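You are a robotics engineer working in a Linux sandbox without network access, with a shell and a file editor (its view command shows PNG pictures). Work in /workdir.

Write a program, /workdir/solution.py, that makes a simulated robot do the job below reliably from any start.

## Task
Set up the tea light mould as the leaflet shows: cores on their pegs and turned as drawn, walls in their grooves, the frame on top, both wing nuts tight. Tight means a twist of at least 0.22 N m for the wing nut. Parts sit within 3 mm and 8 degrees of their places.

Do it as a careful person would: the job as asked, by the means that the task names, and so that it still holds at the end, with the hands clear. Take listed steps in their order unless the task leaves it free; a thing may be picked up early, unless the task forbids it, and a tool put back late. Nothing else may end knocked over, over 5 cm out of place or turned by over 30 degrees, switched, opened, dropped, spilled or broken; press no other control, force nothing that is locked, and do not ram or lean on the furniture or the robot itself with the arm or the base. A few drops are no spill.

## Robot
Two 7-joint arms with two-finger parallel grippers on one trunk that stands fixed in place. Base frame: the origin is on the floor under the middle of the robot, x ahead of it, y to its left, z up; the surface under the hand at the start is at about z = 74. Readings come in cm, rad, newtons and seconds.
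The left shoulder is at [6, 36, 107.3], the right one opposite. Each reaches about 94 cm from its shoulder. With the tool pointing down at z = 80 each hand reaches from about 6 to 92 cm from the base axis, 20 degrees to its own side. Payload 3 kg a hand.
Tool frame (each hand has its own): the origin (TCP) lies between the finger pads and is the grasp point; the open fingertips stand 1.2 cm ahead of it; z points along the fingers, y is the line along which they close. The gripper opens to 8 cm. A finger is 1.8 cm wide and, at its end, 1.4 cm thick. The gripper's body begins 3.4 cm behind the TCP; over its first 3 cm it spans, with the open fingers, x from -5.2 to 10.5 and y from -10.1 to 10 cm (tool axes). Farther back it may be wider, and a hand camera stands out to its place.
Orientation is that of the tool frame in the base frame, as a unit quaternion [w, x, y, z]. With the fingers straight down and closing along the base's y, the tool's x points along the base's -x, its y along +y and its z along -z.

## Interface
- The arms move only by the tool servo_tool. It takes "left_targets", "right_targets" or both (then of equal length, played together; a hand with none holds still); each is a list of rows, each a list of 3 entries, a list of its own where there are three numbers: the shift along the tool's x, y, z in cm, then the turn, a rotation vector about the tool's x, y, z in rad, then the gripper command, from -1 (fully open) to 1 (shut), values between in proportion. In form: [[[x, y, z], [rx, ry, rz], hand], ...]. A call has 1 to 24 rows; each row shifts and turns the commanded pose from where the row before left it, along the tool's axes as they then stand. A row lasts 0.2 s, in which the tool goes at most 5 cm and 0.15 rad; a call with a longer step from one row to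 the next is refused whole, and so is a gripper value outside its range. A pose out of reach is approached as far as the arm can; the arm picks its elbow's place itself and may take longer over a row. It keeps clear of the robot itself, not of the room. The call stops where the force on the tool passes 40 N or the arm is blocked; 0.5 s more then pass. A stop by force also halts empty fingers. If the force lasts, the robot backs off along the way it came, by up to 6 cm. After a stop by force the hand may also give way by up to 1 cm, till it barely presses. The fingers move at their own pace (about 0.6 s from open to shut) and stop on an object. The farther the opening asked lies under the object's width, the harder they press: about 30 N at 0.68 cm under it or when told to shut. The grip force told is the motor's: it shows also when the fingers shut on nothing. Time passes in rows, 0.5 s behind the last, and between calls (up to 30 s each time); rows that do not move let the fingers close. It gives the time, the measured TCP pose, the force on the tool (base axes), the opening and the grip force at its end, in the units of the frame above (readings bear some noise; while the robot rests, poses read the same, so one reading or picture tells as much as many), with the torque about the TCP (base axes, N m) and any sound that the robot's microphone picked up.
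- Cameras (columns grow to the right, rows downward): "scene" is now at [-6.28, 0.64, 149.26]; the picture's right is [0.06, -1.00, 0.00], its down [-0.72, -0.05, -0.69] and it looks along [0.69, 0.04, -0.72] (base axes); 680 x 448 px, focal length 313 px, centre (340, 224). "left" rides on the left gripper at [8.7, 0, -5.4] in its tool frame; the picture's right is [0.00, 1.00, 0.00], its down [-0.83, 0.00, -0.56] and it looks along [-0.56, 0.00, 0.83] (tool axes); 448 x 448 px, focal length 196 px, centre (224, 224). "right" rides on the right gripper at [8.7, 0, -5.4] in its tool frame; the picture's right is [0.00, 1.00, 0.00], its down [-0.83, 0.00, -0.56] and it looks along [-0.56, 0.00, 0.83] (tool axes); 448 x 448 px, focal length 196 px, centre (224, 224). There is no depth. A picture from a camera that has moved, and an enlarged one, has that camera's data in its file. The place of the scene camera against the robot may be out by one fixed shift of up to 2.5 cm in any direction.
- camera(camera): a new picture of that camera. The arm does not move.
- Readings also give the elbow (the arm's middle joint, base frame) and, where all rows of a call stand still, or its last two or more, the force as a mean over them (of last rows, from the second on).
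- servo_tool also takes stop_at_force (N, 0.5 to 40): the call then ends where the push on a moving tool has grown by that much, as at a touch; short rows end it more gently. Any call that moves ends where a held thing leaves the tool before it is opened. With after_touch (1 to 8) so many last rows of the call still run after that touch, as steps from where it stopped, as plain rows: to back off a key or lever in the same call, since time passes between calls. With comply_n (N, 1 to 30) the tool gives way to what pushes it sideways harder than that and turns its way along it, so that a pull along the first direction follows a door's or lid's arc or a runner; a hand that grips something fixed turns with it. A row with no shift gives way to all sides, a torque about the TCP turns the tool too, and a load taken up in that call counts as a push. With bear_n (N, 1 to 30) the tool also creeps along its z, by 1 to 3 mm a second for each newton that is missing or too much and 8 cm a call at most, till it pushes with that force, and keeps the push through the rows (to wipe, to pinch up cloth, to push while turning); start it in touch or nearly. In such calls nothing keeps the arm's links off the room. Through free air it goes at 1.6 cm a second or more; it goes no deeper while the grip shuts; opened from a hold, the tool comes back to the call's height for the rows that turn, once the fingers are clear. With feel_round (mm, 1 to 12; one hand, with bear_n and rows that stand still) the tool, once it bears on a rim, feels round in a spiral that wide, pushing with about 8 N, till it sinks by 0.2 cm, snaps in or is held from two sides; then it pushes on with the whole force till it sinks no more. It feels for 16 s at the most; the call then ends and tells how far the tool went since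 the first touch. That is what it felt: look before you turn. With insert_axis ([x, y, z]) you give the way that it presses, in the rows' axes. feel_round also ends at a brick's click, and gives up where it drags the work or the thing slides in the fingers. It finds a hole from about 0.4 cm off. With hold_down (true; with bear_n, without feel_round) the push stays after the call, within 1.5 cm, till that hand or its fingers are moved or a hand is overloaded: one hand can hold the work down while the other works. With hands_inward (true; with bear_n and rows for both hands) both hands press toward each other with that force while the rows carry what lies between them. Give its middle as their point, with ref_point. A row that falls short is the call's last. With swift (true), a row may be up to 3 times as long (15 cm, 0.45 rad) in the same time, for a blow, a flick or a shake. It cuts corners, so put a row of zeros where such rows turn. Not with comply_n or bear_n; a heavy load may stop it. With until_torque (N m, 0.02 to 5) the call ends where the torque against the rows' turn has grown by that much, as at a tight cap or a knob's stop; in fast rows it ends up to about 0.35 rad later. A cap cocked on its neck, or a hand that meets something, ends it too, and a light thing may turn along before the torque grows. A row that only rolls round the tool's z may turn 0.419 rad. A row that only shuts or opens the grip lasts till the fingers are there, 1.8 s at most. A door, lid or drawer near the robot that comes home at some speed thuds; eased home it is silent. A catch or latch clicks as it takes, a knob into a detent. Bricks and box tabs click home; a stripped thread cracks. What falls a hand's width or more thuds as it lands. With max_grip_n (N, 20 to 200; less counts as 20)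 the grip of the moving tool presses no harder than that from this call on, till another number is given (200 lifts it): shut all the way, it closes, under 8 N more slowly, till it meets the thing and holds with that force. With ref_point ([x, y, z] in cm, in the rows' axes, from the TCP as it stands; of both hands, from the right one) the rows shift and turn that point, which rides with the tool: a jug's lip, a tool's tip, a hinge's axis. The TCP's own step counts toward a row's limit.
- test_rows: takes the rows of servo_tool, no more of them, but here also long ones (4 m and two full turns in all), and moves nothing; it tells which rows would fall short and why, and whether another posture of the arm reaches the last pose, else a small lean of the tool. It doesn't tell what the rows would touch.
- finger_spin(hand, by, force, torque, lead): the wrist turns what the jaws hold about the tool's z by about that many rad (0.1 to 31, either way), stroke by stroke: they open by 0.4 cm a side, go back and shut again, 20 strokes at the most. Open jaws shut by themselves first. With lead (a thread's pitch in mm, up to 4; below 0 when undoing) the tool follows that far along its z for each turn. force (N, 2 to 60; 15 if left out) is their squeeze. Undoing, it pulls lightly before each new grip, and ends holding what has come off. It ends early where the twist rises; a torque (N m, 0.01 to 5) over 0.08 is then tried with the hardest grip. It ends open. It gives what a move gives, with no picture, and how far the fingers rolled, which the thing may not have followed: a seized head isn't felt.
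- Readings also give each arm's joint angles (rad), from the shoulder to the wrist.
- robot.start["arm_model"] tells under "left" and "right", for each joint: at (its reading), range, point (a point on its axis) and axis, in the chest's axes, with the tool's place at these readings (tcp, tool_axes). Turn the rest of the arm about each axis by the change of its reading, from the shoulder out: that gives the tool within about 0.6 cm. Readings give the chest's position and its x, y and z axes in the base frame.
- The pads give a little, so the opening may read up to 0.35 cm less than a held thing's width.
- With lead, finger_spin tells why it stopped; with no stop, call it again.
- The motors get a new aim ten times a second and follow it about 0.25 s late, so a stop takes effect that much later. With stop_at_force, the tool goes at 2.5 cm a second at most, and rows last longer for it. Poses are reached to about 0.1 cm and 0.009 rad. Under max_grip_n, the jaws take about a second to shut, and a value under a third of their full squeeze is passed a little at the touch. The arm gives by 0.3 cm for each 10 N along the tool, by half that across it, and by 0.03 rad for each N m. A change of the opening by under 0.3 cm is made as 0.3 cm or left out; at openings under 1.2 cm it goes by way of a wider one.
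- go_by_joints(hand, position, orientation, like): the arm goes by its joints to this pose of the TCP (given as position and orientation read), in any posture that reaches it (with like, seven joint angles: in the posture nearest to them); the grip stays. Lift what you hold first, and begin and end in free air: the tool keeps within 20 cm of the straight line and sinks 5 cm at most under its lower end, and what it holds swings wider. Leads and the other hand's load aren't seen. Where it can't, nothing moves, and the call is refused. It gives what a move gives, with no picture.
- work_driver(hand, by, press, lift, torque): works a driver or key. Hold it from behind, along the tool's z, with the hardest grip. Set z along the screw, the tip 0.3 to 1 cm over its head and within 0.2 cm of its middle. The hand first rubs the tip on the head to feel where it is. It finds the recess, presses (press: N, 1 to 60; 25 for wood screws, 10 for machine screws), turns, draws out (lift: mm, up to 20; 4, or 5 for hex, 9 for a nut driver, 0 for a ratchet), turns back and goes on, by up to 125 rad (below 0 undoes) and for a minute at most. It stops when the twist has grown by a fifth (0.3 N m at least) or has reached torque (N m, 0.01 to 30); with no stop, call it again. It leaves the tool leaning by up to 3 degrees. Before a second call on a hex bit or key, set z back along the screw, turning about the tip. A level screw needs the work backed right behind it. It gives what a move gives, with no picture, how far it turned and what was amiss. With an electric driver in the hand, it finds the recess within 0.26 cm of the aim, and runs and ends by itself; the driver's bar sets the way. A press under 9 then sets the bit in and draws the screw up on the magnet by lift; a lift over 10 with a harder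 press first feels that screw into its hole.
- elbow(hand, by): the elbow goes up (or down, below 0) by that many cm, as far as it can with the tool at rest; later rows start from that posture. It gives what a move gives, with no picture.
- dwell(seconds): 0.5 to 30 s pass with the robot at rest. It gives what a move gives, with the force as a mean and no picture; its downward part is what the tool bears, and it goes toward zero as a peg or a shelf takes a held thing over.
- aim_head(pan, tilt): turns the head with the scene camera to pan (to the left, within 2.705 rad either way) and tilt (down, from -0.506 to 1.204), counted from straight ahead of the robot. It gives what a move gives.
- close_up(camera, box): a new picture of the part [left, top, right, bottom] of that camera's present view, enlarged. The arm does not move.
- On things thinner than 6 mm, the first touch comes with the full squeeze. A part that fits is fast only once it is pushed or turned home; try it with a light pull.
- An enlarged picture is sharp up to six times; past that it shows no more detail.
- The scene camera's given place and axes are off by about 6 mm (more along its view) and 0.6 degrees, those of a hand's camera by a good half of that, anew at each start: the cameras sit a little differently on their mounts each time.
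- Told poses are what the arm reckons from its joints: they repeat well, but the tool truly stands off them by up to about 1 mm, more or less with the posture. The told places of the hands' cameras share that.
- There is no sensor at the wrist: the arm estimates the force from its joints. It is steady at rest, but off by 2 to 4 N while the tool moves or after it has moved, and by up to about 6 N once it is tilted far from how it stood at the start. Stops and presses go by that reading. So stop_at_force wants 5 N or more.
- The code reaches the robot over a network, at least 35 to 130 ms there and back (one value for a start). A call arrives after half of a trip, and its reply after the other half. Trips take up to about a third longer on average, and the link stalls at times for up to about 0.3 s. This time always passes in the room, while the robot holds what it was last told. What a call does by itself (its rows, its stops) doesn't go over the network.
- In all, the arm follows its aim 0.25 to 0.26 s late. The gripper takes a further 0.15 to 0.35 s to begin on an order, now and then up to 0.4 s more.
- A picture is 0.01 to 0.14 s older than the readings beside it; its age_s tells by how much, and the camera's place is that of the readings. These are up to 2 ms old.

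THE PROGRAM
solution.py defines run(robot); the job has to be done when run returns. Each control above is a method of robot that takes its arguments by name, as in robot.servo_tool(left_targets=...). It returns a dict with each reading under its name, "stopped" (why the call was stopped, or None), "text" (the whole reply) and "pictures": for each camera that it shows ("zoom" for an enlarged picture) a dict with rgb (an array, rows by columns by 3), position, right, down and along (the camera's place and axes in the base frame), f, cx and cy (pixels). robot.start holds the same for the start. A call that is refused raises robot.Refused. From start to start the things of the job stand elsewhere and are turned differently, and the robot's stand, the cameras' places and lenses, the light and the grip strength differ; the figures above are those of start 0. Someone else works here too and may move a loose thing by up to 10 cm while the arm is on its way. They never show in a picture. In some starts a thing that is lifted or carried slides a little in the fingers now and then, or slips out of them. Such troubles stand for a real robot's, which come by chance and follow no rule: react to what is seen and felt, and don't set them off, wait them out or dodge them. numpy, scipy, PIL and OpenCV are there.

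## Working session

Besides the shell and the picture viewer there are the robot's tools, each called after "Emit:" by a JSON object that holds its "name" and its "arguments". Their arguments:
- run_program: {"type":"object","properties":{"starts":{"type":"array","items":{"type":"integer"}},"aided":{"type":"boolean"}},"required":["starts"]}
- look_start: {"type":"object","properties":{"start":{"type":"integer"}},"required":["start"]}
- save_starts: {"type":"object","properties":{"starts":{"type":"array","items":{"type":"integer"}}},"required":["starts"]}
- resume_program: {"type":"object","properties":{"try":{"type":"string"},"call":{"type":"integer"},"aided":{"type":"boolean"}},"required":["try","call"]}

Start 0 reads:
time: 0.0
left_position: [56.32, 19.77, 99.03]
left_orientation: [-0.001, 0.0, 1.0, 0.0]
left_force: [0.0, 0.0, 0.0]
left_ft_torque: [0.0, 0.0, 0.0]
left_finger_gap: 8.0
left_grasp_force: 0.2
left_joint angles: [0.23, 0.044, 0.082, 2.238, -0.003, 0.862, 0.314]
left_elbow: [15.19, 33.2, 138.5]
right_position: [61.92, -28.26, 104.02]
right_orientation: [0.0, 0.0, 1.0, 0.0]
right_force: [0.0, 0.0, 0.0]
right_ft_torque: [0.0, 0.0, 0.0]
right_finger_gap: 8.0
right_grasp_force: 0.2
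right_joint angles: [0.101, 0.079, 0.038, 2.053, -0.005, 1.011, 0.14]
right_elbow: [16.61, -34.62, 138.1]
chest position: [-0.0, 0.0, 107.29]
chest axes: [[1.0, 0.0, 0.0], [0.0, 1.0, 0.0], [0.0, 0.0, 1.0]]
head pan, tilt: [0.063, 0.812]
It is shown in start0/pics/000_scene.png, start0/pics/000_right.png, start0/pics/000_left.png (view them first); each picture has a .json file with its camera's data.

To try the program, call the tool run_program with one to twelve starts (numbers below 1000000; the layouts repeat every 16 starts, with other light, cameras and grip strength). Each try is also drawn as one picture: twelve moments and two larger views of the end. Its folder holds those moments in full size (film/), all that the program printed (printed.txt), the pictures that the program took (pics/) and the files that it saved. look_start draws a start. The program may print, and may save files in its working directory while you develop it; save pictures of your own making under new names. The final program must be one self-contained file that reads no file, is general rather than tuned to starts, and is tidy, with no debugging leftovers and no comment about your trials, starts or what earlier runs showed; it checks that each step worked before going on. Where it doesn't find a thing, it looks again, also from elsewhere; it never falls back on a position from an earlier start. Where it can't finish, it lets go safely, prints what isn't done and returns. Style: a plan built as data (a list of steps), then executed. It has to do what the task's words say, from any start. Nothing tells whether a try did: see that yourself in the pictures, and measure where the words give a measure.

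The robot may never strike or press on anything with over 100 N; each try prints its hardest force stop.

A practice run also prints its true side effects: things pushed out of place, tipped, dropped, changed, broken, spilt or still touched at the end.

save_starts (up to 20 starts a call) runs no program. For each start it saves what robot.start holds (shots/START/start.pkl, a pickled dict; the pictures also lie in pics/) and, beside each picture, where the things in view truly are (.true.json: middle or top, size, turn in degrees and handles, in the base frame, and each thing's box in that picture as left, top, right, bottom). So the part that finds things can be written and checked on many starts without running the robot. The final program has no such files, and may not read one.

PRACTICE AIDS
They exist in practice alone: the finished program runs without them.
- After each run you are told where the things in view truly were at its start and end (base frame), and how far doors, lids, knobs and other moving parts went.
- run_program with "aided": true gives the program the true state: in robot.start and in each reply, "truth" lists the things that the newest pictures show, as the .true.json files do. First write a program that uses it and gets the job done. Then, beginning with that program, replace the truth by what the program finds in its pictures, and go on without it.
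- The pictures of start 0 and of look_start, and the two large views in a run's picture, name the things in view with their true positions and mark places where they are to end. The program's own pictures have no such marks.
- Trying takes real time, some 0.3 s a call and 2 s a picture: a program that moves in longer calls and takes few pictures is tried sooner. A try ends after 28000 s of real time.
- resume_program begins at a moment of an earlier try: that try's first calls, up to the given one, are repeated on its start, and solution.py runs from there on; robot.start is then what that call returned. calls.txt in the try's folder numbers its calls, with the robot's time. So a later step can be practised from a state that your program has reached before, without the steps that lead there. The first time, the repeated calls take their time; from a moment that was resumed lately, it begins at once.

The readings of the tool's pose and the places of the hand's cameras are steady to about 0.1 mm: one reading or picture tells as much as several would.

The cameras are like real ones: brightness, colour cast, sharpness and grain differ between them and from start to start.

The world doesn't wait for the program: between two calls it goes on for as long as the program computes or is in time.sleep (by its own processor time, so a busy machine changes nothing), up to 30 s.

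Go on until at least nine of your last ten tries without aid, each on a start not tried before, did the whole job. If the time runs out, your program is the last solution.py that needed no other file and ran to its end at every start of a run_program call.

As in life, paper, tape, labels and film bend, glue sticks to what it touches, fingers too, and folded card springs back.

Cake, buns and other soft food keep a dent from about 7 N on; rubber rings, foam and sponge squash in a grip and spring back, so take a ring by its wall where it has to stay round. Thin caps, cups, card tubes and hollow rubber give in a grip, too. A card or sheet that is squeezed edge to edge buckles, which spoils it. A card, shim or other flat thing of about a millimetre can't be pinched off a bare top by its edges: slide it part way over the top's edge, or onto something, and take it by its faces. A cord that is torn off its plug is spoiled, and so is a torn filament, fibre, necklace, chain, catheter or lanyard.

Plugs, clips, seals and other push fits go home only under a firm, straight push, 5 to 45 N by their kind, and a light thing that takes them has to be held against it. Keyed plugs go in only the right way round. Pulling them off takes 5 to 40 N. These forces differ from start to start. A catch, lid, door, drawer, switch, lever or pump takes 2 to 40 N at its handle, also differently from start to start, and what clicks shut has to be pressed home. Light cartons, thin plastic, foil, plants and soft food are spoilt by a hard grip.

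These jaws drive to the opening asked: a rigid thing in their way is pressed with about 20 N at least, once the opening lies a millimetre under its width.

```bash
cd /workdir; ls -laR . | head -60; cat start0/pics/*.json; nproc; free -g; python3 -c "import cv2, scipy, numpy, sys; print(cv2.__version__, scipy.__version__, numpy.__version__, sys.version)"
```

```text
.:
total 16
drwxr-xr-x  4 agent agent 4096 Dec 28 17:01 .
drwxr-xr-x 22 root  root  4096 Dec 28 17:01 ..
drwxr-xr-x  2 agent agent 4096 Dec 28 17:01 pics
drwxr-xr-x  3 agent agent 4096 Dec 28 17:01 start0

./pics:
total 8
drwxr-xr-x 2 agent agent 4096 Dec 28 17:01 .
drwxr-xr-x 4 agent agent 4096 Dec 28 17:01 ..

./start0:
total 12
drwxr-xr-x 3 agent agent 4096 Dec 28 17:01 .
drwxr-xr-x 4 agent agent 4096 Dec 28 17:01 ..
drwxr-xr-x 2 agent agent 4096 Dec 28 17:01 pics

./start0/pics:
total 996
drwxr-xr-x 2 agent agent   4096 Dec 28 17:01 .
drwxr-xr-x 3 agent agent   4096 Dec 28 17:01 ..
-rw-r--r-- 1 agent agent    192 Jan  1  1970 000_left.json
-rw-r--r-- 1 agent agent 280195 Jan  1  1970 000_left.png
-rw-r--r-- 1 agent agent    192 Jan  1  1970 000_right.json
-rw-r--r-- 1 agent agent 302058 Jan  1  1970 000_right.png
-rw-r--r-- 1 agent agent    194 Jan  1  1970 000_scene.json
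-rw-r--r-- 1 agent agent 412636 Jan  1  1970 000_scene.png
{"position": [47.71, 19.78, 104.4], "right": [0.0007, 1.0, 0.0011], "down": [0.8283, -0.0012, 0.5602], "along": [0.5602, 0.0005, -0.8283], "f": 196.1, "cx": 224.0, "cy": 224.0, "age_s": 0.034}{"position": [53.34, -28.2, 109.44], "right": [-0.0001, 1.0, 0.0002], "down": [0.8272, -0.0001, 0.562], "along": [0.562, 0.0002, -0.8272], "f": 196.1, "cx": 224.0, "cy": 224.0, "age_s": 0.026}{"position": [-6.28, 0.64, 149.26], "right": [0.0633, -0.998, 0.0], "down": [-0.7234, -0.0459, -0.6889], "along": [0.6875, 0.0436, -0.7249], "f": 313.0, "cx": 340.0, "cy": 224.0, "age_s": 0.022}2
               total        used        free      shared  buff/cache   available
Mem:               3           0           3           0           0           3
Swap:              0           0           0
4.12.0 1.16.1 2.3.5 3.13.15 (main, Aug  5 2026, 12:25:43) [GCC 15.3.0]
```

View /workdir/start0/pics/000_scene.png

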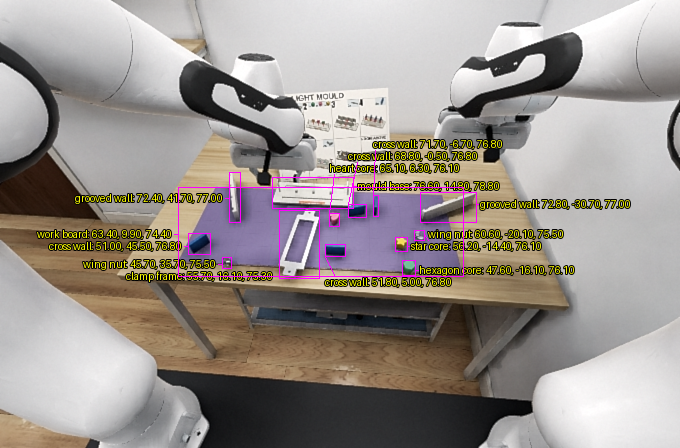

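View /workdir/start0/pics/000_right.png

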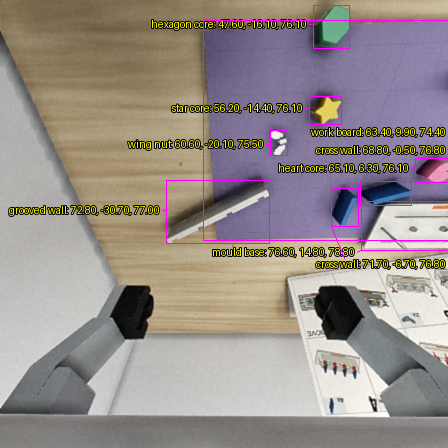

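View /workdir/start0/pics/000_left.png

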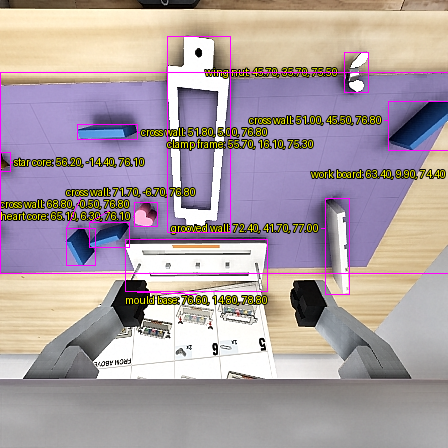

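Emit:
{"name": "save_starts", "arguments": {"starts": [0,1,2,3,4,5,6,7,8,9,10,11,12,13,14,15]}}

```text
shots/0: start.pkl, pics/000_scene.true.json, pics/000_right.true.json, pics/000_left.true.json
shots/1: start.pkl, pics/000_scene.true.json, pics/000_right.true.json, pics/000_left.true.json
shots/2: start.pkl, pics/000_scene.true.json, pics/000_right.true.json, pics/000_left.true.json
shots/3: start.pkl, pics/000_scene.true.json, pics/000_right.true.json, pics/000_left.true.json
shots/4: start.pkl, pics/000_scene.true.json, pics/000_right.true.json, pics/000_left.true.json
shots/5: start.pkl, pics/000_scene.true.json, pics/000_right.true.json, pics/000_left.true.json
shots/6: start.pkl, pics/000_scene.true.json, pics/000_right.true.json, pics/000_left.true.json
shots/7: start.pkl, pics/000_scene.true.json, pics/000_right.true.json, pics/000_left.true.json
shots/8: start.pkl, pics/000_scene.true.json, pics/000_right.true.json, pics/000_left.true.json
shots/9: start.pkl, pics/000_scene.true.json, pics/000_right.true.json, pics/000_left.true.json
shots/10: start.pkl, pics/000_scene.true.json, pics/000_right.true.json, pics/000_left.true.json
shots/11: start.pkl, pics/000_scene.true.json, pics/000_right.true.json, pics/000_left.true.json
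shots/12: start.pkl, pics/000_scene.true.json, pics/000_right.true.json, pics/000_left.true.json
shots/13: start.pkl, pics/000_scene.true.json, pics/000_right.true.json, pics/000_left.true.json
shots/14: start.pkl, pics/000_scene.true.json, pics/000_right.true.json, pics/000_left.true.json
shots/15: start.pkl, pics/000_scene.true.json, pics/000_right.true.json, pics/000_left.true.json
```

Emit:
{"name": "look_start", "arguments": {"start": 1}}

```text
time: 0.0
left_position: [46.37, 22.9, 102.3]
left_orientation: [0.0, -0.001, 1.0, 0.0]
left_force: [0.0, 0.0, 0.0]
left_ft_torque: [0.0, 0.0, 0.0]
left_finger_gap: 8.0
left_grasp_force: 0.0
left_joint angles: [0.164, -0.314, 0.147, 2.538, 0.058, 0.916, 0.271]
left_elbow: [3.8, 35.1, 139.88]
right_position: [65.4, -22.58, 102.71]
right_orientation: [0.0, -0.001, 1.0, 0.0]
right_force: [0.0, 0.0, 0.0]
right_ft_torque: [0.0, 0.0, 0.0]
right_finger_gap: 8.0
right_grasp_force: 0.0
right_joint angles: [0.145, 0.222, 0.082, 1.895, -0.021, 1.025, 0.236]
right_elbow: [20.71, -33.18, 136.3]
chest position: [0.0, 0.01, 107.29]
chest axes: [[1.0, 0.0004, 0.0], [-0.0004, 1.0, 0.0], [0.0, 0.0, 1.0]]
head pan, tilt: [0.175, 0.944]
pictures: runs/002_start1/pics/000_scene.png, runs/002_start1/pics/000_right.png, runs/002_start1/pics/000_left.png
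```

```bash
cd /workdir; ls shots/0 shots/0/pics; cat shots/0/pics/000_scene.true.json; echo; python3 -c "
import pickle
d=pickle.load(open('shots/0/start.pkl','rb'))
for k,v in d.items():
    if k=='pictures':
        for c,p in v.items(): print(c,{a:(b.shape if hasattr(b,'shape') else b) for a,b in p.items()})
    else: print(k,repr(v))
"
```

```text
shots/0:
pics
start.pkl

shots/0/pics:
000_left.json
000_left.png
000_left.true.json
000_right.json
000_right.png
000_right.true.json
000_scene.json
000_scene.png
000_scene.true.json
{"time_s": 0.0, "things": [{"name": "mould base", "centre": [76.6, 14.8, 78.8], "size": [27.0, 10.8, 8.0], "yaw": -89.0, "tilt": 0, "foot_top_z": [74.8, 82.8], "box": [272, 177, 353, 208]}, {"name": "star core", "centre": [56.2, -14.4, 76.1], "size": [3.3, 3.2, 2.7], "yaw": -103.0, "tilt": 0, "foot_top_z": [74.8, 77.5], "box": [395, 237, 407, 251]}, {"name": "heart core", "centre": [65.1, 6.3, 76.1], "size": [3.3, 3.2, 2.7], "yaw": 27.0, "tilt": 0, "foot_top_z": [74.8, 77.5], "box": [329, 213, 339, 226]}, {"name": "hexagon core", "centre": [47.6, -16.1, 76.1], "size": [3.3, 2.9, 2.7], "yaw": -161.0, "tilt": 0, "foot_top_z": [74.8, 77.5], "box": [402, 260, 415, 275]}, {"name": "grooved wall", "centre": [72.4, 41.7, 77.0], "size": [21.0, 1.2, 4.5], "yaw": 21.0, "tilt": 0, "foot_top_z": [74.8, 79.3], "box": [229, 172, 240, 222]}, {"name": "grooved wall", "centre": [72.8, -30.7, 77.0], "size": [21.0, 1.2, 4.5], "yaw": -60.0, "tilt": 0, "foot_top_z": [74.8, 79.3], "box": [420, 192, 476, 222]}, {"name": "cross wall", "centre": [51.8, 5.0, 76.8], "size": [1.0, 5.7, 4.0], "yaw": -179.0, "tilt": 0, "foot_top_z": [74.8, 78.8], "box": [325, 244, 345, 256]}, {"name": "cross wall", "centre": [51.0, 45.5, 76.8], "size": [1.0, 5.7, 4.0], "yaw": 55.0, "tilt":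 0, "foot_top_z": [74.8, 78.8], "box": [188, 233, 210, 254]}, {"name": "cross wall", "centre": [68.8, -0.5, 76.8], "size": [1.0, 5.7, 4.0], "yaw": 19.0, "tilt": 0, "foot_top_z": [74.8, 78.8], "box": [348, 204, 366, 217]}, {"name": "cross wall", "centre": [71.7, -6.7, 76.8], "size": [1.0, 5.7, 4.0], "yaw": -91.0, "tilt": 0, "foot_top_z": [74.8, 78.8], "box": [373, 195, 378, 216]}, {"name": "clamp frame", "centre": [55.7, 16.1, 75.3], "size": [26.4, 7.4, 1.0], "yaw": -5.0, "tilt": 0, "foot_top_z": [74.8, 75.8], "box": [279, 210, 319, 278]}, {"name": "wing nut", "centre": [45.7, 35.7, 75.5], "size": [3.8, 1.5, 2.1], "yaw": -167.0, "tilt": 90, "foot_top_z": [74.8, 76.3], "box": [222, 257, 231, 268]}, {"name": "wing nut", "centre": [60.6, -20.1, 75.5], "size": [3.8, 1.5, 2.1], "yaw": 19.0, "tilt": 90, "foot_top_z": [74.8, 76.3], "box": [414, 230, 424, 240]}, {"name": "work board", "centre": [63.4, 9.9, 74.4], "size": [82.0, 34.0, 0.8], "yaw": -89.0, "tilt": 0, "foot_top_z": [74.0, 74.8], "box": [178, 187, 463, 276]}]}
stopped None
text 'time: 0.0\nleft_position: [56.32, 19.77, 99.03]\nleft_orientation: [-0.001, 0.0, 1.0, 0.0]\nleft_force: [0.0, 0.0, 0.0]\nleft_ft_torque: [0.0, 0.0, 0.0]\nleft_finger_gap: 8.0\nleft_grasp_force: 0.2\nleft_joint angles: [0.23, 0.044, 0.082, 2.238, -0.003, 0.862, 0.314]\nleft_elbow: [15.19, 33.2, 138.5]\nright_position: [61.92, -28.26, 104.02]\nright_orientation: [0.0, 0.0, 1.0, 0.0]\nright_force: [0.0, 0.0, 0.0]\nright_ft_torque: [0.0, 0.0, 0.0]\nright_finger_gap: 8.0\nright_grasp_force: 0.2\nright_joint angles: [0.101, 0.079, 0.038, 2.053, -0.005, 1.011, 0.14]\nright_elbow: [16.61, -34.62, 138.1]\nchest position: [-0.0, 0.0, 107.29]\nchest axes: [[1.0, 0.0, 0.0], [0.0, 1.0, 0.0], [0.0, 0.0, 1.0]]\nhead pan, tilt: [0.063, 0.812]'
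time 0.0
left_position [56.32, 19.77, 99.03]
left_orientation [-0.001, 0.0, 1.0, 0.0]
left_force [0.0, 0.0, 0.0]
left_ft_torque [0.0, 0.0, 0.0]
left_finger_gap 8.0
left_grasp_force 0.2
left_joint angles [0.23, 0.044, 0.082, 2.238, -0.003, 0.862, 0.314]
left_elbow [15.19, 33.2, 138.5]
right_position [61.92, -28.26, 104.02]
right_orientation [0.0, 0.0, 1.0, 0.0]
right_force [0.0, 0.0, 0.0]
right_ft_torque [0.0, 0.0, 0.0]
right_finger_gap 8.0
right_grasp_force 0.2
right_joint angles [0.101, 0.079, 0.038, 2.053, -0.005, 1.011, 0.14]
right_elbow [16.61, -34.62, 138.1]
chest position [-0.0, 0.0, 107.29]
chest axes [[1.0, 0.0, 0.0], [0.0, 1.0, 0.0], [0.0, 0.0, 1.0]]
head pan, tilt [0.063, 0.812]
scene {'position': (3,), 'right': (3,), 'down': (3,), 'along': (3,), 'f': 313.0, 'cx': 340.0, 'cy': 224.0, 'age_s': 0.022, 'rgb': (448, 680, 3)}
right {'position': (3,), 'right': (3,), 'down': (3,), 'along': (3,), 'f': 196.1, 'cx': 224.0, 'cy': 224.0, 'age_s': 0.026, 'rgb': (448, 448, 3)}
left {'position': (3,), 'right': (3,), 'down': (3,), 'along': (3,), 'f': 196.1, 'cx': 224.0, 'cy': 224.0, 'age_s': 0.034, 'rgb': (448, 448, 3)}
arm_model {'left': {'at': [0.23021, 0.04311, 0.08203, 2.23769, -0.00419, 0.86237, 0.31503], 'range': [[-2.86234, 2.86234], [-1.72788, 1.72788], [-2.86234, 2.86234], [0.10472, 3.03687], [-2.86234, 2.86234], [-0.57596, 3.12414], [-3.64774, 2.07694]], 'point': [[6.0, 36.0, 0.0], [6.0, 36.0, 0.0], [7.33, 35.69, 31.57], [15.17, 33.16, 31.22], [47.98, 22.5, 12.45], [47.98, 22.5, 12.45], [56.34, 19.77, 1.73]], 'axis': [[0.0, 0.0, -1.0], [0.2282, 0.9736, 0.0], [-0.042, 0.0098, -0.9991], [0.3071, 0.9517, -0.0035], [-0.7211, 0.2351, 0.6517], [0.3097, 0.9508, -0.0004], [0.0014, 0.0, 1.0]], 'slides': [False, False, False, False, False, False, False], 'tcp': [56.32, 19.77,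 -8.27], 'tool_axes': [[-1.0, -0.0001, 0.0014], [-0.0001, 1.0, 0.0], [-0.0014, 0.0, -1.0]]}, 'right': {'at': [0.10071, 0.07924, 0.03822, 2.05198, -0.00454, 1.01002, 0.14032], 'range': [[-2.86234, 2.86234], [-1.72788, 1.72788], [-2.86234, 2.86234], [0.10472, 3.03687], [-2.86234, 2.86234], [-0.57596, 3.12414], [-3.64774, 2.07694]], 'point': [[6.0, -36.0, 0.0], [6.0, -36.0, 0.0], [8.49, -35.75, 31.5], [16.63, -34.61, 30.85], [53.19, -29.46, 17.43], [53.19, -29.46, 17.43], [61.9, -28.23, 6.73]], 'axis': [[0.0, 0.0, 1.0], [-0.1005, 0.9949, 0.0], [0.0788, 0.008, 0.9969], [-0.1384, 0.9904, 0.003], [0.8387, 0.1188, -0.5315], [-0.1407, 0.9901, -0.0008], [0.0005, -0.0007, -1.0]], 'slides': [False, False, False, False, False, False, False], 'tcp': [61.91, -28.24, -3.27], 'tool_axes': [[-1.0, -0.0009, -0.0005], [-0.0009, 1.0, -0.0007], [0.0005, -0.0007, -1.0]]}}
```

View /workdir/runs/002_start1/pics/000_scene.png

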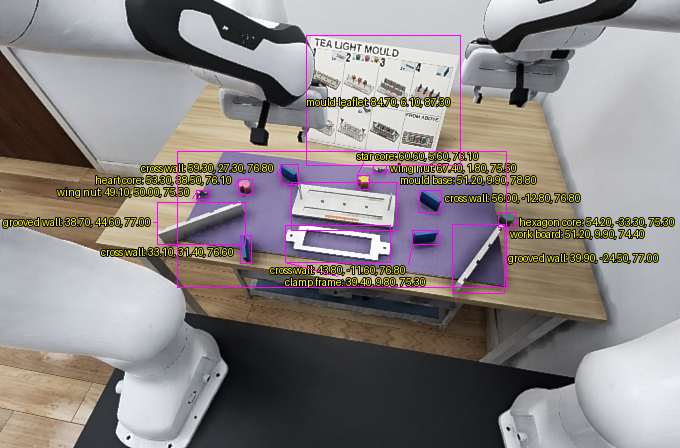

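```bash
cd /workdir; cat > tab.py <<'E'
import json,glob,pickle
for s in range(16):
    th={}
    for c in ['scene','left','right']:
        for t in json.load(open(f'shots/{s}/pics/000_{c}.true.json'))['things']:
            th[(t['name'],tuple(t['centre']))]=t
    d=pickle.load(open(f'shots/{s}/start.pkl','rb'))
    print('--- start',s,d['left_position'],d['right_position'],d['head pan, tilt'],d['pictures']['scene']['f'],d['pictures']['left']['f'],d['pictures']['right']['f'], d['chest position'])
    for k in sorted(th):
        t=th[k]; print('  ',t['name'],t['centre'],t['size'],t['yaw'],t['tilt'],t['foot_top_z'],{a:b for a,b in t.items() if a not in('name','centre','size','yaw','tilt','foot_top_z','box')} or '')
E
python3 tab.py
```

```text
--- start 0 [56.32, 19.77, 99.03] [61.92, -28.26, 104.02] [0.063, 0.812] 313.0 196.1 196.1 [-0.0, 0.0, 107.29]
   clamp frame [55.7, 16.1, 75.3] [26.4, 7.4, 1.0] -5.0 0 [74.8, 75.8] 
   cross wall [51.0, 45.5, 76.8] [1.0, 5.7, 4.0] 55.0 0 [74.8, 78.8] 
   cross wall [51.8, 5.0, 76.8] [1.0, 5.7, 4.0] -179.0 0 [74.8, 78.8] 
   cross wall [68.8, -0.5, 76.8] [1.0, 5.7, 4.0] 19.0 0 [74.8, 78.8] 
   cross wall [71.7, -6.7, 76.8] [1.0, 5.7, 4.0] -91.0 0 [74.8, 78.8] 
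   grooved wall [72.4, 41.7, 77.0] [21.0, 1.2, 4.5] 21.0 0 [74.8, 79.3] 
   grooved wall [72.8, -30.7, 77.0] [21.0, 1.2, 4.5] -60.0 0 [74.8, 79.3] 
   heart core [65.1, 6.3, 76.1] [3.3, 3.2, 2.7] 27.0 0 [74.8, 77.5] 
   hexagon core [47.6, -16.1, 76.1] [3.3, 2.9, 2.7] -161.0 0 [74.8, 77.5] 
   mould base [76.6, 14.8, 78.8] [27.0, 10.8, 8.0] -89.0 0 [74.8, 82.8] 
   star core [56.2, -14.4, 76.1] [3.3, 3.2, 2.7] -103.0 0 [74.8, 77.5] 
   wing nut [45.7, 35.7, 75.5] [3.8, 1.5, 2.1] -167.0 90 [74.8, 76.3] 
   wing nut [60.6, -20.1, 75.5] [3.8, 1.5, 2.1] 19.0 90 [74.8, 76.3] 
   work board [63.4, 9.9, 74.4] [82.0, 34.0, 0.8] -89.0 0 [74.0, 74.8] 
--- start 1 [46.37, 22.9, 102.3] [65.4, -22.58, 102.71] [0.175, 0.944] 337.4 196.1 196.1 [0.0, 0.01, 107.29]
   clamp frame [39.4, 9.8, 75.3] [26.4, 7.4, 1.0] -90.0 0 [74.8, 75.8] 
   cross wall [33.1, 31.4, 76.6] [1.0, 5.7, 4.0] -69.0 14 [74.0, 79.2] 
   cross wall [43.8, -11.6, 76.8] [1.0, 5.7, 4.0] -162.0 0 [74.8, 78.8] 
   cross wall [56.0, -12.8, 76.8] [1.0, 5.7, 4.0] -36.0 0 [74.8, 78.8] 
   cross wall [59.3, 27.3, 76.8] [1.0, 5.7, 4.0] 150.0 0 [74.8, 78.8] 
   grooved wall [38.7, 44.6, 77.0] [21.0, 1.2, 4.5] -53.0 0 [74.8, 79.3] 
   grooved wall [39.9, -24.5, 77.0] [21.0, 1.2, 4.5] 149.0 0 [74.8, 79.3] 
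   heart core [53.3, 38.5, 76.1] [3.3, 3.2, 2.7] 87.0 0 [74.8, 77.5] 
   hexagon core [54.2, -33.3, 75.3] [3.3, 2.9, 2.7] -141.0 0 [74.0, 76.7] 
   mould base [51.2, 9.9, 78.8] [27.0, 10.8, 8.0] -90.0 0 [74.8, 82.8] 
   mould leaflet [84.7, 6.1, 87.3] [42.0, 19.3, 26.5] -96.0 0 [74.0, 100.5] 
   star core [60.6, 5.6, 76.1] [3.3, 3.2, 2.7] -142.0 0 [74.8, 77.5] 
   wing nut [49.1, 50.0, 75.5] [3.8, 1.5, 2.1] -30.0 90 [74.8, 76.3] 
   wing nut [67.4, 1.8, 75.5] [3.8, 1.5, 2.1] 110.0 90 [74.8, 76.3] 
   work board [51.2, 9.9, 74.4] [82.0, 34.0, 0.8] -90.0 0 [74.0, 74.8] 
--- start 2 [57.91, 14.5, 99.6] [50.64, -29.58, 106.84] [-0.093, 0.949] 280.8 196.1 196.1 [0.0, 0.01, 107.29]
   clamp frame [39.8, 0.6, 75.3] [26.4, 7.4, 1.0] -89.0 0 [74.8, 75.8] 
   cross wall [30.8, 20.8, 74.5] [1.0, 5.7, 4.0] -157.0 90 [74.0, 75.0] 
   cross wall [61.6, 35.6, 76.8] [1.0, 5.7, 4.0] -150.0 0 [74.8, 78.8] 
   cross wall [61.8, -20.5, 76.8] [1.0, 5.7, 4.0] 144.0 0 [74.8, 78.8] 
   cross wall [66.5, -10.6, 76.8] [1.0, 5.7, 4.0] 144.0 0 [74.8, 78.8] 
   grooved wall [59.0, -40.1, 77.0] [21.0, 1.2, 4.5] 105.0 0 [74.8, 79.3] 
   grooved wall [64.5, 15.3, 77.0] [21.0, 1.2, 4.5] -55.0 0 [74.8, 79.3] 
   heart core [56.4, 40.6, 76.1] [3.3, 3.2, 2.7] 89.0 0 [74.8, 77.5] 
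   hexagon core [45.3, -36.9, 76.1] [3.3, 2.9, 2.7] 8.0 0 [74.8, 77.5] 
   mould base [51.6, 0.8, 78.8] [27.0, 10.8, 8.0] -89.0 0 [74.8, 82.8] 
   mould leaflet [84.5, -10.5, 87.3] [42.0, 19.3, 26.5] -85.0 0 [74.0, 100.5] 
   star core [38.9, -34.3, 76.1] [3.3, 3.2, 2.7] 137.0 0 [74.8, 77.5] 
   wing nut [44.5, 25.0, 75.5] [3.8, 1.5, 2.1] -64.0 90 [74.3, 76.8] 
   wing nut [50.1, -41.8, 74.6] [3.8, 1.5, 2.1] -44.0 117 [73.5, 75.8] 
   work board [51.6, 0.8, 74.4] [82.0, 34.0, 0.8] -89.0 0 [74.0, 74.8] 
--- start 3 [62.65, 27.66, 100.53] [47.8, -25.34, 100.24] [0.019, 0.86] 267.1 196.1 196.1 [-0.0, 0.0, 107.29]
   clamp frame [43.0, 2.9, 75.3] [26.4, 7.4, 1.0] -90.0 0 [74.8, 75.8] 
   cross wall [49.6, -15.2, 76.8] [1.0, 5.7, 4.0] -35.0 0 [74.8, 78.8] 
   cross wall [58.1, 21.5, 76.8] [1.0, 5.7, 4.0] 105.0 0 [74.8, 78.8] 
   cross wall [61.0, 37.6, 76.8] [1.0, 5.7, 4.0] -149.0 0 [74.8, 78.8] 
   cross wall [70.0, -6.1, 76.8] [1.0, 5.7, 4.0] -88.0 0 [74.8, 78.8] 
   grooved wall [49.0, 41.9, 77.0] [21.0, 1.2, 4.5] 144.0 0 [74.8, 79.3] 
   grooved wall [56.5, -37.1, 77.0] [21.0, 1.2, 4.5] 19.0 0 [74.8, 79.3] 
   heart core [66.1, 20.1, 76.1] [3.3, 3.2, 2.7] -89.0 0 [74.8, 77.5] 
   hexagon core [42.6, -21.6, 76.1] [3.3, 2.9, 2.7] 159.0 0 [74.8, 77.5] 
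   mould base [54.8, 3.0, 78.8] [27.0, 10.8, 8.0] -90.0 0 [74.8, 82.8] 
   mould leaflet [91.9, 9.4, 87.3] [42.0, 19.3, 26.5] -100.0 0 [74.0, 100.5] 
   star core [65.2, -0.7, 76.1] [3.3, 3.2, 2.7] -21.0 0 [74.8, 77.5] 
   wing nut [57.9, -17.5, 75.5] [3.8, 1.5, 2.1] -121.0 90 [74.8, 76.3] 
   wing nut [66.0, 29.6, 75.5] [3.8, 1.5, 2.1] 1.0 90 [74.8, 76.3] 
   work board [54.8, 3.0, 74.4] [82.0, 34.0, 0.8] -90.0 0 [74.0, 74.8] 
--- start 4 [45.94, 25.96, 102.66] [48.95, -20.57, 99.81] [0.002, 0.859] 291.4 196.1 196.1 [-0.0, 0.01, 107.3]
   clamp frame [48.5, 8.2, 75.3] [26.4, 7.4, 1.0] -88.0 0 [74.8, 75.8] 
   cross wall [55.2, 34.0, 76.8] [1.0, 5.7, 4.0] -16.0 0 [74.8, 78.8] 
   cross wall [58.9, -17.2, 76.8] [1.0, 5.7, 4.0] -170.0 0 [74.8, 78.8] 
   cross wall [68.7, 18.5, 76.8] [1.0, 5.7, 4.0] -143.0 0 [74.8, 78.8] 
   cross wall [80.0, -15.0, 76.5] [1.0, 5.7, 4.0] -114.0 11 [74.0, 78.9] 
   grooved wall [47.0, -27.5, 77.0] [21.0, 1.2, 4.5] -92.0 0 [74.8, 79.3] 
   grooved wall [67.3, 27.5, 77.0] [21.0, 1.2, 4.5] 173.0 0 [74.8, 79.3] 
   heart core [76.4, 16.1, 76.1] [3.3, 3.2, 2.7] -68.0 0 [74.8, 77.5] 
   hexagon core [41.5, -7.2, 75.3] [3.3, 2.9, 2.7] 91.0 0 [74.0, 76.7] 
   mould base [60.3, 8.6, 78.8] [27.0, 10.8, 8.0] -88.0 0 [74.8, 82.8] 
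   star core [69.1, -29.5, 76.1] [3.3, 3.2, 2.7] 158.0 0 [74.8, 77.5] 
   wing nut [63.3, -14.5, 75.5] [3.8, 1.5, 2.1] 4.0 90 [74.8, 76.3] 
   wing nut [68.3, 9.7, 75.5] [3.8, 1.5, 2.1] 58.0 90 [74.8, 76.3] 
   work board [60.3, 8.6, 74.4] [82.0, 34.0, 0.8] -88.0 0 [74.0, 74.8] 
--- start 5 [66.38, 12.81, 109.19] [50.87, -30.69, 103.92] [0.033, 0.82] 275.2 196.1 196.1 [-0.0, 0.01, 107.3]
   clamp frame [53.8, 0.0, 75.3] [26.4, 7.4, 1.0] -90.0 0 [74.8, 75.8] 
   cross wall [56.1, 21.0, 76.8] [1.0, 5.7, 4.0] 119.0 0 [74.8, 78.8] 
   cross wall [64.3, -27.7, 76.8] [1.0, 5.7, 4.0] 27.0 0 [74.8, 78.8] 
   cross wall [69.1, 21.9, 76.8] [1.0, 5.7, 4.0] -108.0 0 [74.8, 78.8] 
   cross wall [76.0, -19.9, 76.8] [1.0, 5.7, 4.0] -46.0 0 [74.8, 78.8] 
   grooved wall [53.7, -31.9, 77.0] [21.0, 1.2, 4.5] 87.0 0 [74.8, 79.3] 
   grooved wall [66.0, 39.1, 77.0] [21.0, 1.2, 4.5] -32.0 0 [74.8, 79.3] 
   heart core [74.6, 8.0, 76.1] [3.3, 3.2, 2.7] 1.0 0 [74.8, 77.5] 
   hexagon core [69.0, -37.9, 76.1] [3.3, 2.9, 2.7] 145.0 0 [74.8, 77.5] 
   mould base [65.6, 0.0, 78.8] [27.0, 10.8, 8.0] -90.0 0 [74.8, 82.8] 
   star core [77.1, -7.8, 76.1] [3.3, 3.2, 2.7] -111.0 0 [74.8, 77.5] 
   wing nut [48.6, 22.0, 75.5] [3.8, 1.5, 2.1] -52.0 90 [74.8, 76.3] 
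   wing nut [69.5, -28.3, 75.5] [3.8, 1.5, 2.1] -117.0 90 [74.8, 76.3] 
   work board [65.6, 0.0, 74.4] [82.0, 34.0, 0.8] -90.0 0 [74.0, 74.8] 
--- start 6 [47.81, 23.39, 104.4] [65.5, -19.78, 104.36] [0.11, 0.96] 287.8 196.1 196.1 [0.0, 0.01, 107.3]
   clamp frame [36.5, 3.1, 75.3] [26.4, 7.4, 1.0] -89.0 0 [74.8, 75.8] 
   cross wall [28.8, -14.2, 74.5] [1.0, 5.7, 4.0] 6.0 90 [74.0, 75.0] 
   cross wall [34.7, 38.1, 76.8] [1.0, 5.7, 4.0] -48.0 0 [74.8, 78.8] 
   cross wall [38.4, -31.2, 76.8] [1.0, 5.7, 4.0] -69.0 0 [74.8, 78.8] 
   cross wall [46.4, 40.5, 76.8] [1.0, 5.7, 4.0] 109.0 0 [74.8, 78.8] 
   grooved wall [49.8, 34.9, 77.0] [21.0, 1.2, 4.5] 1.0 0 [74.8, 79.3] 
   grooved wall [55.9, -27.1, 77.0] [21.0, 1.2, 4.5] 172.0 0 [74.8, 79.3] 
   heart core [57.8, 25.8, 76.1] [3.3, 3.2, 2.7] -61.0 0 [74.8, 77.5] 
   hexagon core [27.3, -6.9, 75.3] [3.3, 2.9, 2.7] 85.0 0 [74.0, 76.7] 
   mould base [48.3, 3.3, 78.8] [27.0, 10.8, 8.0] -89.0 0 [74.8, 82.8] 
   mould leaflet [78.9, 1.9, 87.3] [42.0, 19.3, 26.5] -90.0 0 [74.0, 100.5] 
   star core [63.9, 1.6, 76.1] [3.3, 3.2, 2.7] -6.0 0 [74.8, 77.5] 
   wing nut [59.8, 10.7, 75.5] [3.8, 1.5, 2.1] 125.0 90 [74.8, 76.3] 
   wing nut [61.1, 19.6, 75.5] [3.8, 1.5, 2.1] -102.0 90 [74.8, 76.3] 
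   work board [48.3, 3.3, 74.4] [82.0, 34.0, 0.8] -89.0 0 [74.0, 74.8] 
--- start 7 [49.94, 20.76, 108.33] [50.14, -27.15, 106.1] [0.086, 0.862] 281.4 196.1 196.1 [0.01, 0.0, 107.31]
   clamp frame [44.4, 5.2, 75.3] [26.4, 7.4, 1.0] -92.0 0 [74.8, 75.8] 
   cross wall [64.5, 21.4, 76.8] [1.0, 5.7, 4.0] -6.0 0 [74.8, 78.8] 
   cross wall [72.1, -11.3, 76.8] [1.0, 5.7, 4.0] -64.0 0 [74.8, 78.8] 
   cross wall [72.1, 4.6, 76.8] [1.0, 5.7, 4.0] -120.0 0 [74.8, 78.8] 
   cross wall [75.0, -4.2, 74.9] [1.0, 5.7, 4.0] 179.0 100 [74.0, 75.9] 
   grooved wall [59.1, -25.0, 77.0] [21.0, 1.2, 4.5] 15.0 0 [74.8, 79.3] 
   grooved wall [64.3, 30.8, 77.0] [21.0, 1.2, 4.5] -162.0 0 [74.8, 79.3] 
   heart core [64.4, 44.1, 76.1] [3.3, 3.2, 2.7] 151.0 0 [74.8, 77.5] 
   hexagon core [64.0, -14.0, 76.1] [3.3, 2.9, 2.7] 128.0 0 [74.8, 77.5] 
   mould base [56.2, 4.9, 78.8] [27.0, 10.8, 8.0] -92.0 0 [74.8, 82.8] 
   star core [38.9, -14.7, 76.1] [3.3, 3.2, 2.7] -155.0 0 [74.8, 77.5] 
   wing nut [42.6, -29.1, 75.5] [3.8, 1.5, 2.1] -85.0 90 [74.8, 76.3] 
   wing nut [72.9, 14.3, 75.5] [3.8, 1.5, 2.1] -99.0 90 [74.8, 76.3] 
   work board [56.2, 4.9, 74.4] [82.0, 34.0, 0.8] -92.0 0 [74.0, 74.8] 
--- start 8 [54.2, 15.33, 104.68] [45.41, -23.98, 108.89] [-0.033, 0.911] 323.3 196.1 196.1 [0.0, -0.0, 107.29]
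   clamp frame [41.1, 5.0, 75.3] [26.4, 7.4, 1.0] -93.0 0 [74.8, 75.8] 
   cross wall [35.8, -21.6, 76.8] [1.0, 5.7, 4.0] 24.0 0 [74.8, 78.8] 
   cross wall [53.2, 41.9, 76.8] [1.0, 5.7, 4.0] -151.0 0 [74.8, 78.8] 
   cross wall [58.4, -16.7, 76.8] [1.0, 5.7, 4.0] -14.0 0 [74.8, 78.8] 
   cross wall [61.0, 31.1, 76.8] [1.0, 5.7, 4.0] 71.0 0 [74.8, 78.8] 
   grooved wall [48.0, -27.9, 77.0] [21.0, 1.2, 4.5] -79.0 0 [74.8, 79.3] 
   grooved wall [63.4, 17.8, 77.0] [21.0, 1.2, 4.5] -85.0 0 [74.8, 79.3] 
   heart core [51.8, 23.9, 76.1] [3.3, 3.2, 2.7] -133.0 0 [74.8, 77.5] 
   hexagon core [56.1, -33.5, 76.1] [3.3, 2.9, 2.7] -129.0 0 [74.8, 77.5] 
   mould base [52.9, 4.3, 78.8] [27.0, 10.8, 8.0] -93.0 0 [74.8, 82.8] 
   star core [34.1, -11.8, 75.9] [3.3, 3.2, 2.7] 153.0 25 [73.8, 78.0] 
   wing nut [39.2, 38.4, 75.5] [3.8, 1.5, 2.1] -40.0 90 [74.8, 76.3] 
   wing nut [67.1, -1.5, 75.5] [3.8, 1.5, 2.1] -85.0 90 [74.8, 76.3] 
   work board [52.9, 4.3, 74.4] [82.0, 34.0, 0.8] -93.0 0 [74.0, 74.8] 
--- start 9 [58.26, 19.96, 106.75] [64.05, -18.92, 103.4] [0.124, 0.901] 307.3 196.1 196.1 [0.01, -0.0, 107.29]
   clamp frame [39.9, 7.4, 75.3] [26.4, 7.4, 1.0] -90.0 0 [74.8, 75.8] 
   cross wall [56.8, -31.0, 76.8] [1.0, 5.7, 4.0] 60.0 0 [74.8, 78.8] 
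   cross wall [58.5, 34.1, 76.8] [1.0, 5.7, 4.0] -117.0 0 [74.8, 78.8] 
   cross wall [62.3, 40.9, 76.8] [1.0, 5.7, 4.0] 177.0 0 [74.8, 78.8] 
   cross wall [67.5, -8.5, 76.8] [1.0, 5.7, 4.0] -88.0 0 [74.8, 78.8] 
   grooved wall [43.3, 38.4, 77.0] [21.0, 1.2, 4.5] 1.0 0 [74.8, 79.3] 
   grooved wall [55.1, -21.5, 77.0] [21.0, 1.2, 4.5] -13.0 0 [74.8, 79.3] 
   heart core [37.6, 31.3, 76.1] [3.3, 3.2, 2.7] -77.0 0 [74.8, 77.5] 
   hexagon core [42.8, -30.0, 76.1] [3.3, 2.9, 2.7] -78.0 0 [74.8, 77.5] 
   mould base [60.4, 8.1, 78.8] [27.0, 10.8, 8.0] 63.0 0 [74.8, 82.8] 
   mould leaflet [83.8, 16.3, 87.3] [42.0, 19.3, 26.5] -92.0 0 [74.0, 100.5] 
   star core [32.1, -9.5, 75.4] [3.3, 3.2, 2.7] -87.0 0 [74.0, 76.7] 
   wing nut [45.3, 45.6, 75.5] [3.8, 1.5, 2.1] -128.0 90 [74.8, 76.3] 
   wing nut [48.0, -12.6, 75.5] [3.8, 1.5, 2.1] -108.0 90 [74.8, 76.3] 
   work board [51.7, 7.4, 74.4] [82.0, 34.0, 0.8] -90.0 0 [74.0, 74.8] 
--- start 10 [65.2, 25.35, 109.67] [54.36, -17.8, 102.51] [0.122, 0.841] 254.4 196.1 196.1 [0.01, 0.01, 107.32]
   clamp frame [43.6, 13.3, 75.3] [26.4, 7.4, 1.0] -99.0 0 [74.8, 75.8] 
   cross wall [40.0, -19.5, 76.0] [1.0, 5.7, 4.0] -10.0 0 [74.0, 78.0] 
   cross wall [50.3, 50.0, 76.8] [1.0, 5.7, 4.0] 124.0 0 [74.8, 78.8] 
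   cross wall [58.7, 49.4, 76.8] [1.0, 5.7, 4.0] -146.0 0 [74.8, 78.8] 
   cross wall [65.5, -3.4, 76.8] [1.0, 5.7, 4.0] 178.0 0 [74.8, 78.8] 
   grooved wall [57.2, 42.8, 77.0] [21.0, 1.2, 4.5] 4.0 0 [74.8, 79.3] 
   grooved wall [71.0, -24.0, 77.0] [21.0, 1.2, 4.5] -120.0 0 [74.8, 79.3] 
   heart core [42.6, 38.5, 76.1] [3.3, 3.2, 2.7] 46.0 0 [74.8, 77.5] 
   hexagon core [57.4, -17.9, 76.1] [3.3, 2.9, 2.7] 85.0 0 [74.8, 77.5] 
   mould base [65.8, 17.2, 78.8] [27.0, 10.8, 8.0] 113.0 0 [74.8, 82.8] 
   mould leaflet [92.1, 3.7, 87.3] [42.0, 19.3, 26.5] -92.0 0 [74.0, 100.5] 
   star core [51.5, -6.7, 76.1] [3.3, 3.2, 2.7] 166.0 0 [74.8, 77.5] 
   wing nut [42.0, 43.5, 75.5] [3.8, 1.5, 2.1] -167.0 90 [74.8, 76.3] 
   wing nut [58.0, -24.3, 75.5] [3.8, 1.5, 2.1] 41.0 90 [74.8, 76.3] 
   work board [57.3, 11.3, 74.4] [82.0, 34.0, 0.8] -86.0 0 [74.0, 74.8] 
--- start 11 [61.98, 14.28, 105.59] [45.45, -31.24, 108.91] [0.058, 0.808] 321.6 196.1 196.1 [0.01, -0.01, 107.3]
   clamp frame [56.4, -3.1, 75.3] [26.4, 7.4, 1.0] -88.0 0 [74.8, 75.8] 
   cross wall [51.6, 16.0, 76.8] [1.0, 5.7, 4.0] -124.0 0 [74.8, 78.8] 
   cross wall [77.8, 14.3, 76.8] [1.0, 5.7, 4.0] -14.0 0 [74.8, 78.8] 
   cross wall [81.8, 4.4, 76.8] [1.0, 5.7, 4.0] 13.0 0 [74.8, 78.8] 
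   cross wall [84.5, -20.1, 76.8] [1.0, 5.7, 4.0] -144.0 0 [74.8, 78.8] 
   grooved wall [64.2, -29.1, 77.0] [21.0, 1.2, 4.5] -118.0 0 [74.8, 79.3] 
   grooved wall [72.3, 36.8, 77.0] [21.0, 1.2, 4.5] -43.0 0 [74.8, 79.3] 
   heart core [64.9, 22.8, 76.1] [3.3, 3.2, 2.7] -108.0 0 [74.8, 77.5] 
   hexagon core [79.4, -10.1, 76.1] [3.3, 2.9, 2.7] 120.0 0 [74.8, 77.5] 
   mould base [69.0, -0.2, 78.8] [27.0, 10.8, 8.0] -83.0 0 [74.8, 82.8] 
   star core [54.8, -23.4, 76.1] [3.3, 3.2, 2.7] -22.0 0 [74.8, 77.5] 
   wing nut [48.5, 22.4, 74.6] [3.8, 1.5, 2.1] -173.0 117 [73.5, 75.8] 
   wing nut [74.0, -33.5, 75.5] [3.8, 1.5, 2.1] 154.0 90 [74.8, 76.3] 
   work board [68.1, -2.8, 74.4] [82.0, 34.0, 0.8] -88.0 0 [74.0, 74.8] 
--- start 12 [48.83, 27.16, 107.31] [50.03, -20.7, 105.94] [0.07, 0.885] 333.6 196.1 196.1 [0.0, 0.0, 107.3]
   clamp frame [40.0, 10.1, 75.3] [26.4, 7.4, 1.0] -86.0 0 [74.8, 75.8] 
   cross wall [61.1, 52.0, 76.8] [1.0, 5.7, 4.0] 132.0 0 [74.8, 78.8] 
   cross wall [61.2, 37.1, 76.8] [1.0, 5.7, 4.0] -46.0 0 [74.8, 78.8] 
   cross wall [62.2, 2.7, 76.8] [1.0, 5.7, 4.0] 63.0 0 [74.8, 78.8] 
   cross wall [67.6, 10.2, 76.8] [1.0, 5.7, 4.0] 160.0 0 [74.8, 78.8] 
   grooved wall [44.5, 42.2, 77.0] [21.0, 1.2, 4.5] -177.0 0 [74.8, 79.3] 
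   grooved wall [59.5, -9.7, 77.0] [21.0, 1.2, 4.5] 17.0 0 [74.8, 79.3] 
   heart core [49.0, 28.3, 76.1] [3.3, 3.2, 2.7] 118.0 0 [74.8, 77.5] 
   hexagon core [52.8, -31.3, 75.9] [3.3, 2.9, 2.7] 43.0 33 [73.6, 78.2] 
   mould base [51.8, 10.8, 78.8] [27.0, 10.8, 8.0] -86.0 0 [74.8, 82.8] 
   star core [38.6, -13.1, 76.1] [3.3, 3.2, 2.7] 5.0 0 [74.8, 77.5] 
   wing nut [35.0, 36.4, 75.5] [3.8, 1.5, 2.1] 34.0 90 [74.8, 76.3] 
   wing nut [63.5, -16.0, 75.5] [3.8, 1.5, 2.1] -133.0 90 [74.8, 76.3] 
   work board [51.8, 10.8, 74.4] [82.0, 34.0, 0.8] -86.0 0 [74.0, 74.8] 
--- start 13 [60.15, 19.85, 109.54] [41.72, -29.82, 104.68] [-0.016, 0.92] 331.3 196.1 196.1 [0.01, 0.01, 107.29]
   clamp frame [37.4, 5.2, 75.3] [26.4, 7.4, 1.0] -97.0 0 [74.8, 75.8] 
   cross wall [53.8, 18.2, 76.8] [1.0, 5.7, 4.0] -149.0 0 [74.8, 78.8] 
   cross wall [56.8, -27.7, 76.8] [1.0, 5.7, 4.0] -69.0 0 [74.8, 78.8] 
   cross wall [64.3, 20.9, 76.8] [1.0, 5.7, 4.0] 14.0 0 [74.8, 78.8] 
   cross wall [65.7, -12.8, 76.8] [1.0, 5.7, 4.0] 43.0 0 [74.8, 78.8] 
   grooved wall [43.9, -40.3, 77.0] [21.0, 1.2, 4.5] -78.0 0 [74.8, 79.3] 
   grooved wall [47.3, 36.6, 77.0] [21.0, 1.2, 4.5] -32.0 0 [74.8, 79.3] 
   heart core [33.6, 29.2, 76.1] [3.3, 3.2, 2.7] -10.0 0 [74.8, 77.5] 
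   hexagon core [63.2, -26.2, 76.1] [3.3, 2.9, 2.7] 0.0 0 [74.8, 77.5] 
   mould base [53.7, -3.1, 78.8] [27.0, 10.8, 8.0] -82.0 0 [74.8, 82.8] 
   mould leaflet [86.5, 9.2, 87.3] [42.0, 19.3, 26.5] -77.0 0 [74.0, 100.5] 
   star core [50.7, -38.1, 76.1] [3.3, 3.2, 2.7] 69.0 0 [74.8, 77.5] 
   wing nut [47.8, 21.8, 75.5] [3.8, 1.5, 2.1] -115.0 90 [74.8, 76.3] 
   wing nut [66.4, -21.6, 75.5] [3.8, 1.5, 2.1] 176.0 90 [74.8, 76.3] 
   work board [50.1, 0.2, 74.4] [82.0, 34.0, 0.8] -90.0 0 [74.0, 74.8] 
--- start 14 [54.53, 16.23, 104.37] [46.2, -30.04, 99.35] [0.136, 0.932] 258.3 196.1 196.1 [0.01, -0.01, 107.31]
   clamp frame [34.8, 3.9, 75.3] [26.4, 7.4, 1.0] -91.0 0 [74.8, 75.8] 
   cross wall [38.8, -35.0, 76.8] [1.0, 5.7, 4.0] -151.0 0 [74.8, 78.8] 
   cross wall [45.6, -28.9, 76.8] [1.0, 5.7, 4.0] 116.0 0 [74.8, 78.8] 
   cross wall [57.3, 40.4, 76.8] [1.0, 5.7, 4.0] 175.0 0 [74.8, 78.8] 
   cross wall [60.5, 18.7, 76.8] [1.0, 5.7, 4.0] 129.0 0 [74.8, 78.8] 
   grooved wall [45.4, 42.1, 77.0] [21.0, 1.2, 4.5] 33.0 0 [74.8, 79.3] 
   grooved wall [56.2, -33.8, 77.0] [21.0, 1.2, 4.5] -81.0 0 [74.8, 79.3] 
   heart core [40.8, 23.2, 76.1] [3.3, 3.2, 2.7] 96.0 0 [74.8, 77.5] 
   hexagon core [57.7, -8.3, 76.1] [3.3, 2.9, 2.7] 113.0 0 [74.8, 77.5] 
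   mould base [47.3, -9.3, 78.8] [27.0, 10.8, 8.0] 87.0 0 [74.8, 82.8] 
   mould leaflet [79.0, 15.0, 87.3] [42.0, 19.3, 26.5] -82.0 0 [74.0, 100.5] 
   star core [57.1, 4.4, 76.1] [3.3, 3.2, 2.7] 151.0 0 [74.8, 77.5] 
   wing nut [59.3, 29.0, 75.5] [3.8, 1.5, 2.1] 113.0 90 [74.8, 76.3] 
   wing nut [64.3, -12.8, 74.7] [3.8, 1.5, 2.1] -132.0 89 [73.5, 76.0] 
   work board [46.6, 3.6, 74.4] [82.0, 34.0, 0.8] -91.0 0 [74.0, 74.8] 
--- start 15 [62.0, 14.7, 104.77] [54.89, -31.9, 108.73] [-0.066, 0.84] 278.7 196.1 196.1 [0.01, -0.0, 107.29]
   clamp frame [49.8, 4.7, 75.3] [26.4, 7.4, 1.0] -92.0 0 [74.8, 75.8] 
   cross wall [71.5, 2.5, 76.8] [1.0, 5.7, 4.0] -177.0 0 [74.8, 78.8] 
   cross wall [73.3, -30.1, 76.8] [1.0, 5.7, 4.0] 37.0 0 [74.8, 78.8] 
   cross wall [74.0, -6.9, 76.8] [1.0, 5.7, 4.0] -120.0 0 [74.8, 78.8] 
   cross wall [78.0, 0.5, 76.8] [1.0, 5.7, 4.0] -8.0 0 [74.8, 78.8] 
   grooved wall [62.8, -35.8, 77.0] [21.0, 1.2, 4.5] 103.0 0 [74.8, 79.3] 
   grooved wall [71.2, 30.0, 77.0] [21.0, 1.2, 4.5] -165.0 0 [74.8, 79.3] 
   heart core [62.9, 43.0, 76.1] [3.3, 3.2, 2.7] 148.0 0 [74.8, 77.5] 
   hexagon core [57.1, -19.6, 76.1] [3.3, 2.9, 2.7] -65.0 0 [74.8, 77.5] 
   mould base [61.6, 4.3, 78.8] [27.0, 10.8, 8.0] -92.0 0 [74.8, 82.8] 
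   mould leaflet [94.3, 7.9, 87.3] [42.0, 19.3, 26.5] -93.0 0 [74.0, 100.5] 
   star core [44.5, -26.2, 76.1] [3.3, 3.2, 2.7] 20.0 0 [74.8, 77.5] 
   wing nut [54.1, 27.8, 75.5] [3.8, 1.5, 2.1] 53.0 90 [74.8, 76.3] 
   wing nut [79.1, -15.8, 74.7] [3.8, 1.5, 2.1] 157.0 91 [73.5, 76.0] 
   work board [61.6, 4.3, 74.4] [82.0, 34.0, 0.8] -92.0 0 [74.0, 74.8] 
```

```bash
cd /workdir; python3 -c "
from PIL import Image
for k in range(4):
    W=Image.new('RGB',(1360,896))
    for i in range(4):
        W.paste(Image.open(f'shots/{4*k+i}/pics/000_scene.png'),((i%2)*680,(i//2)*448))
    W.save(f'pics/m{k}.png')
"
```

```text
(no output)
```

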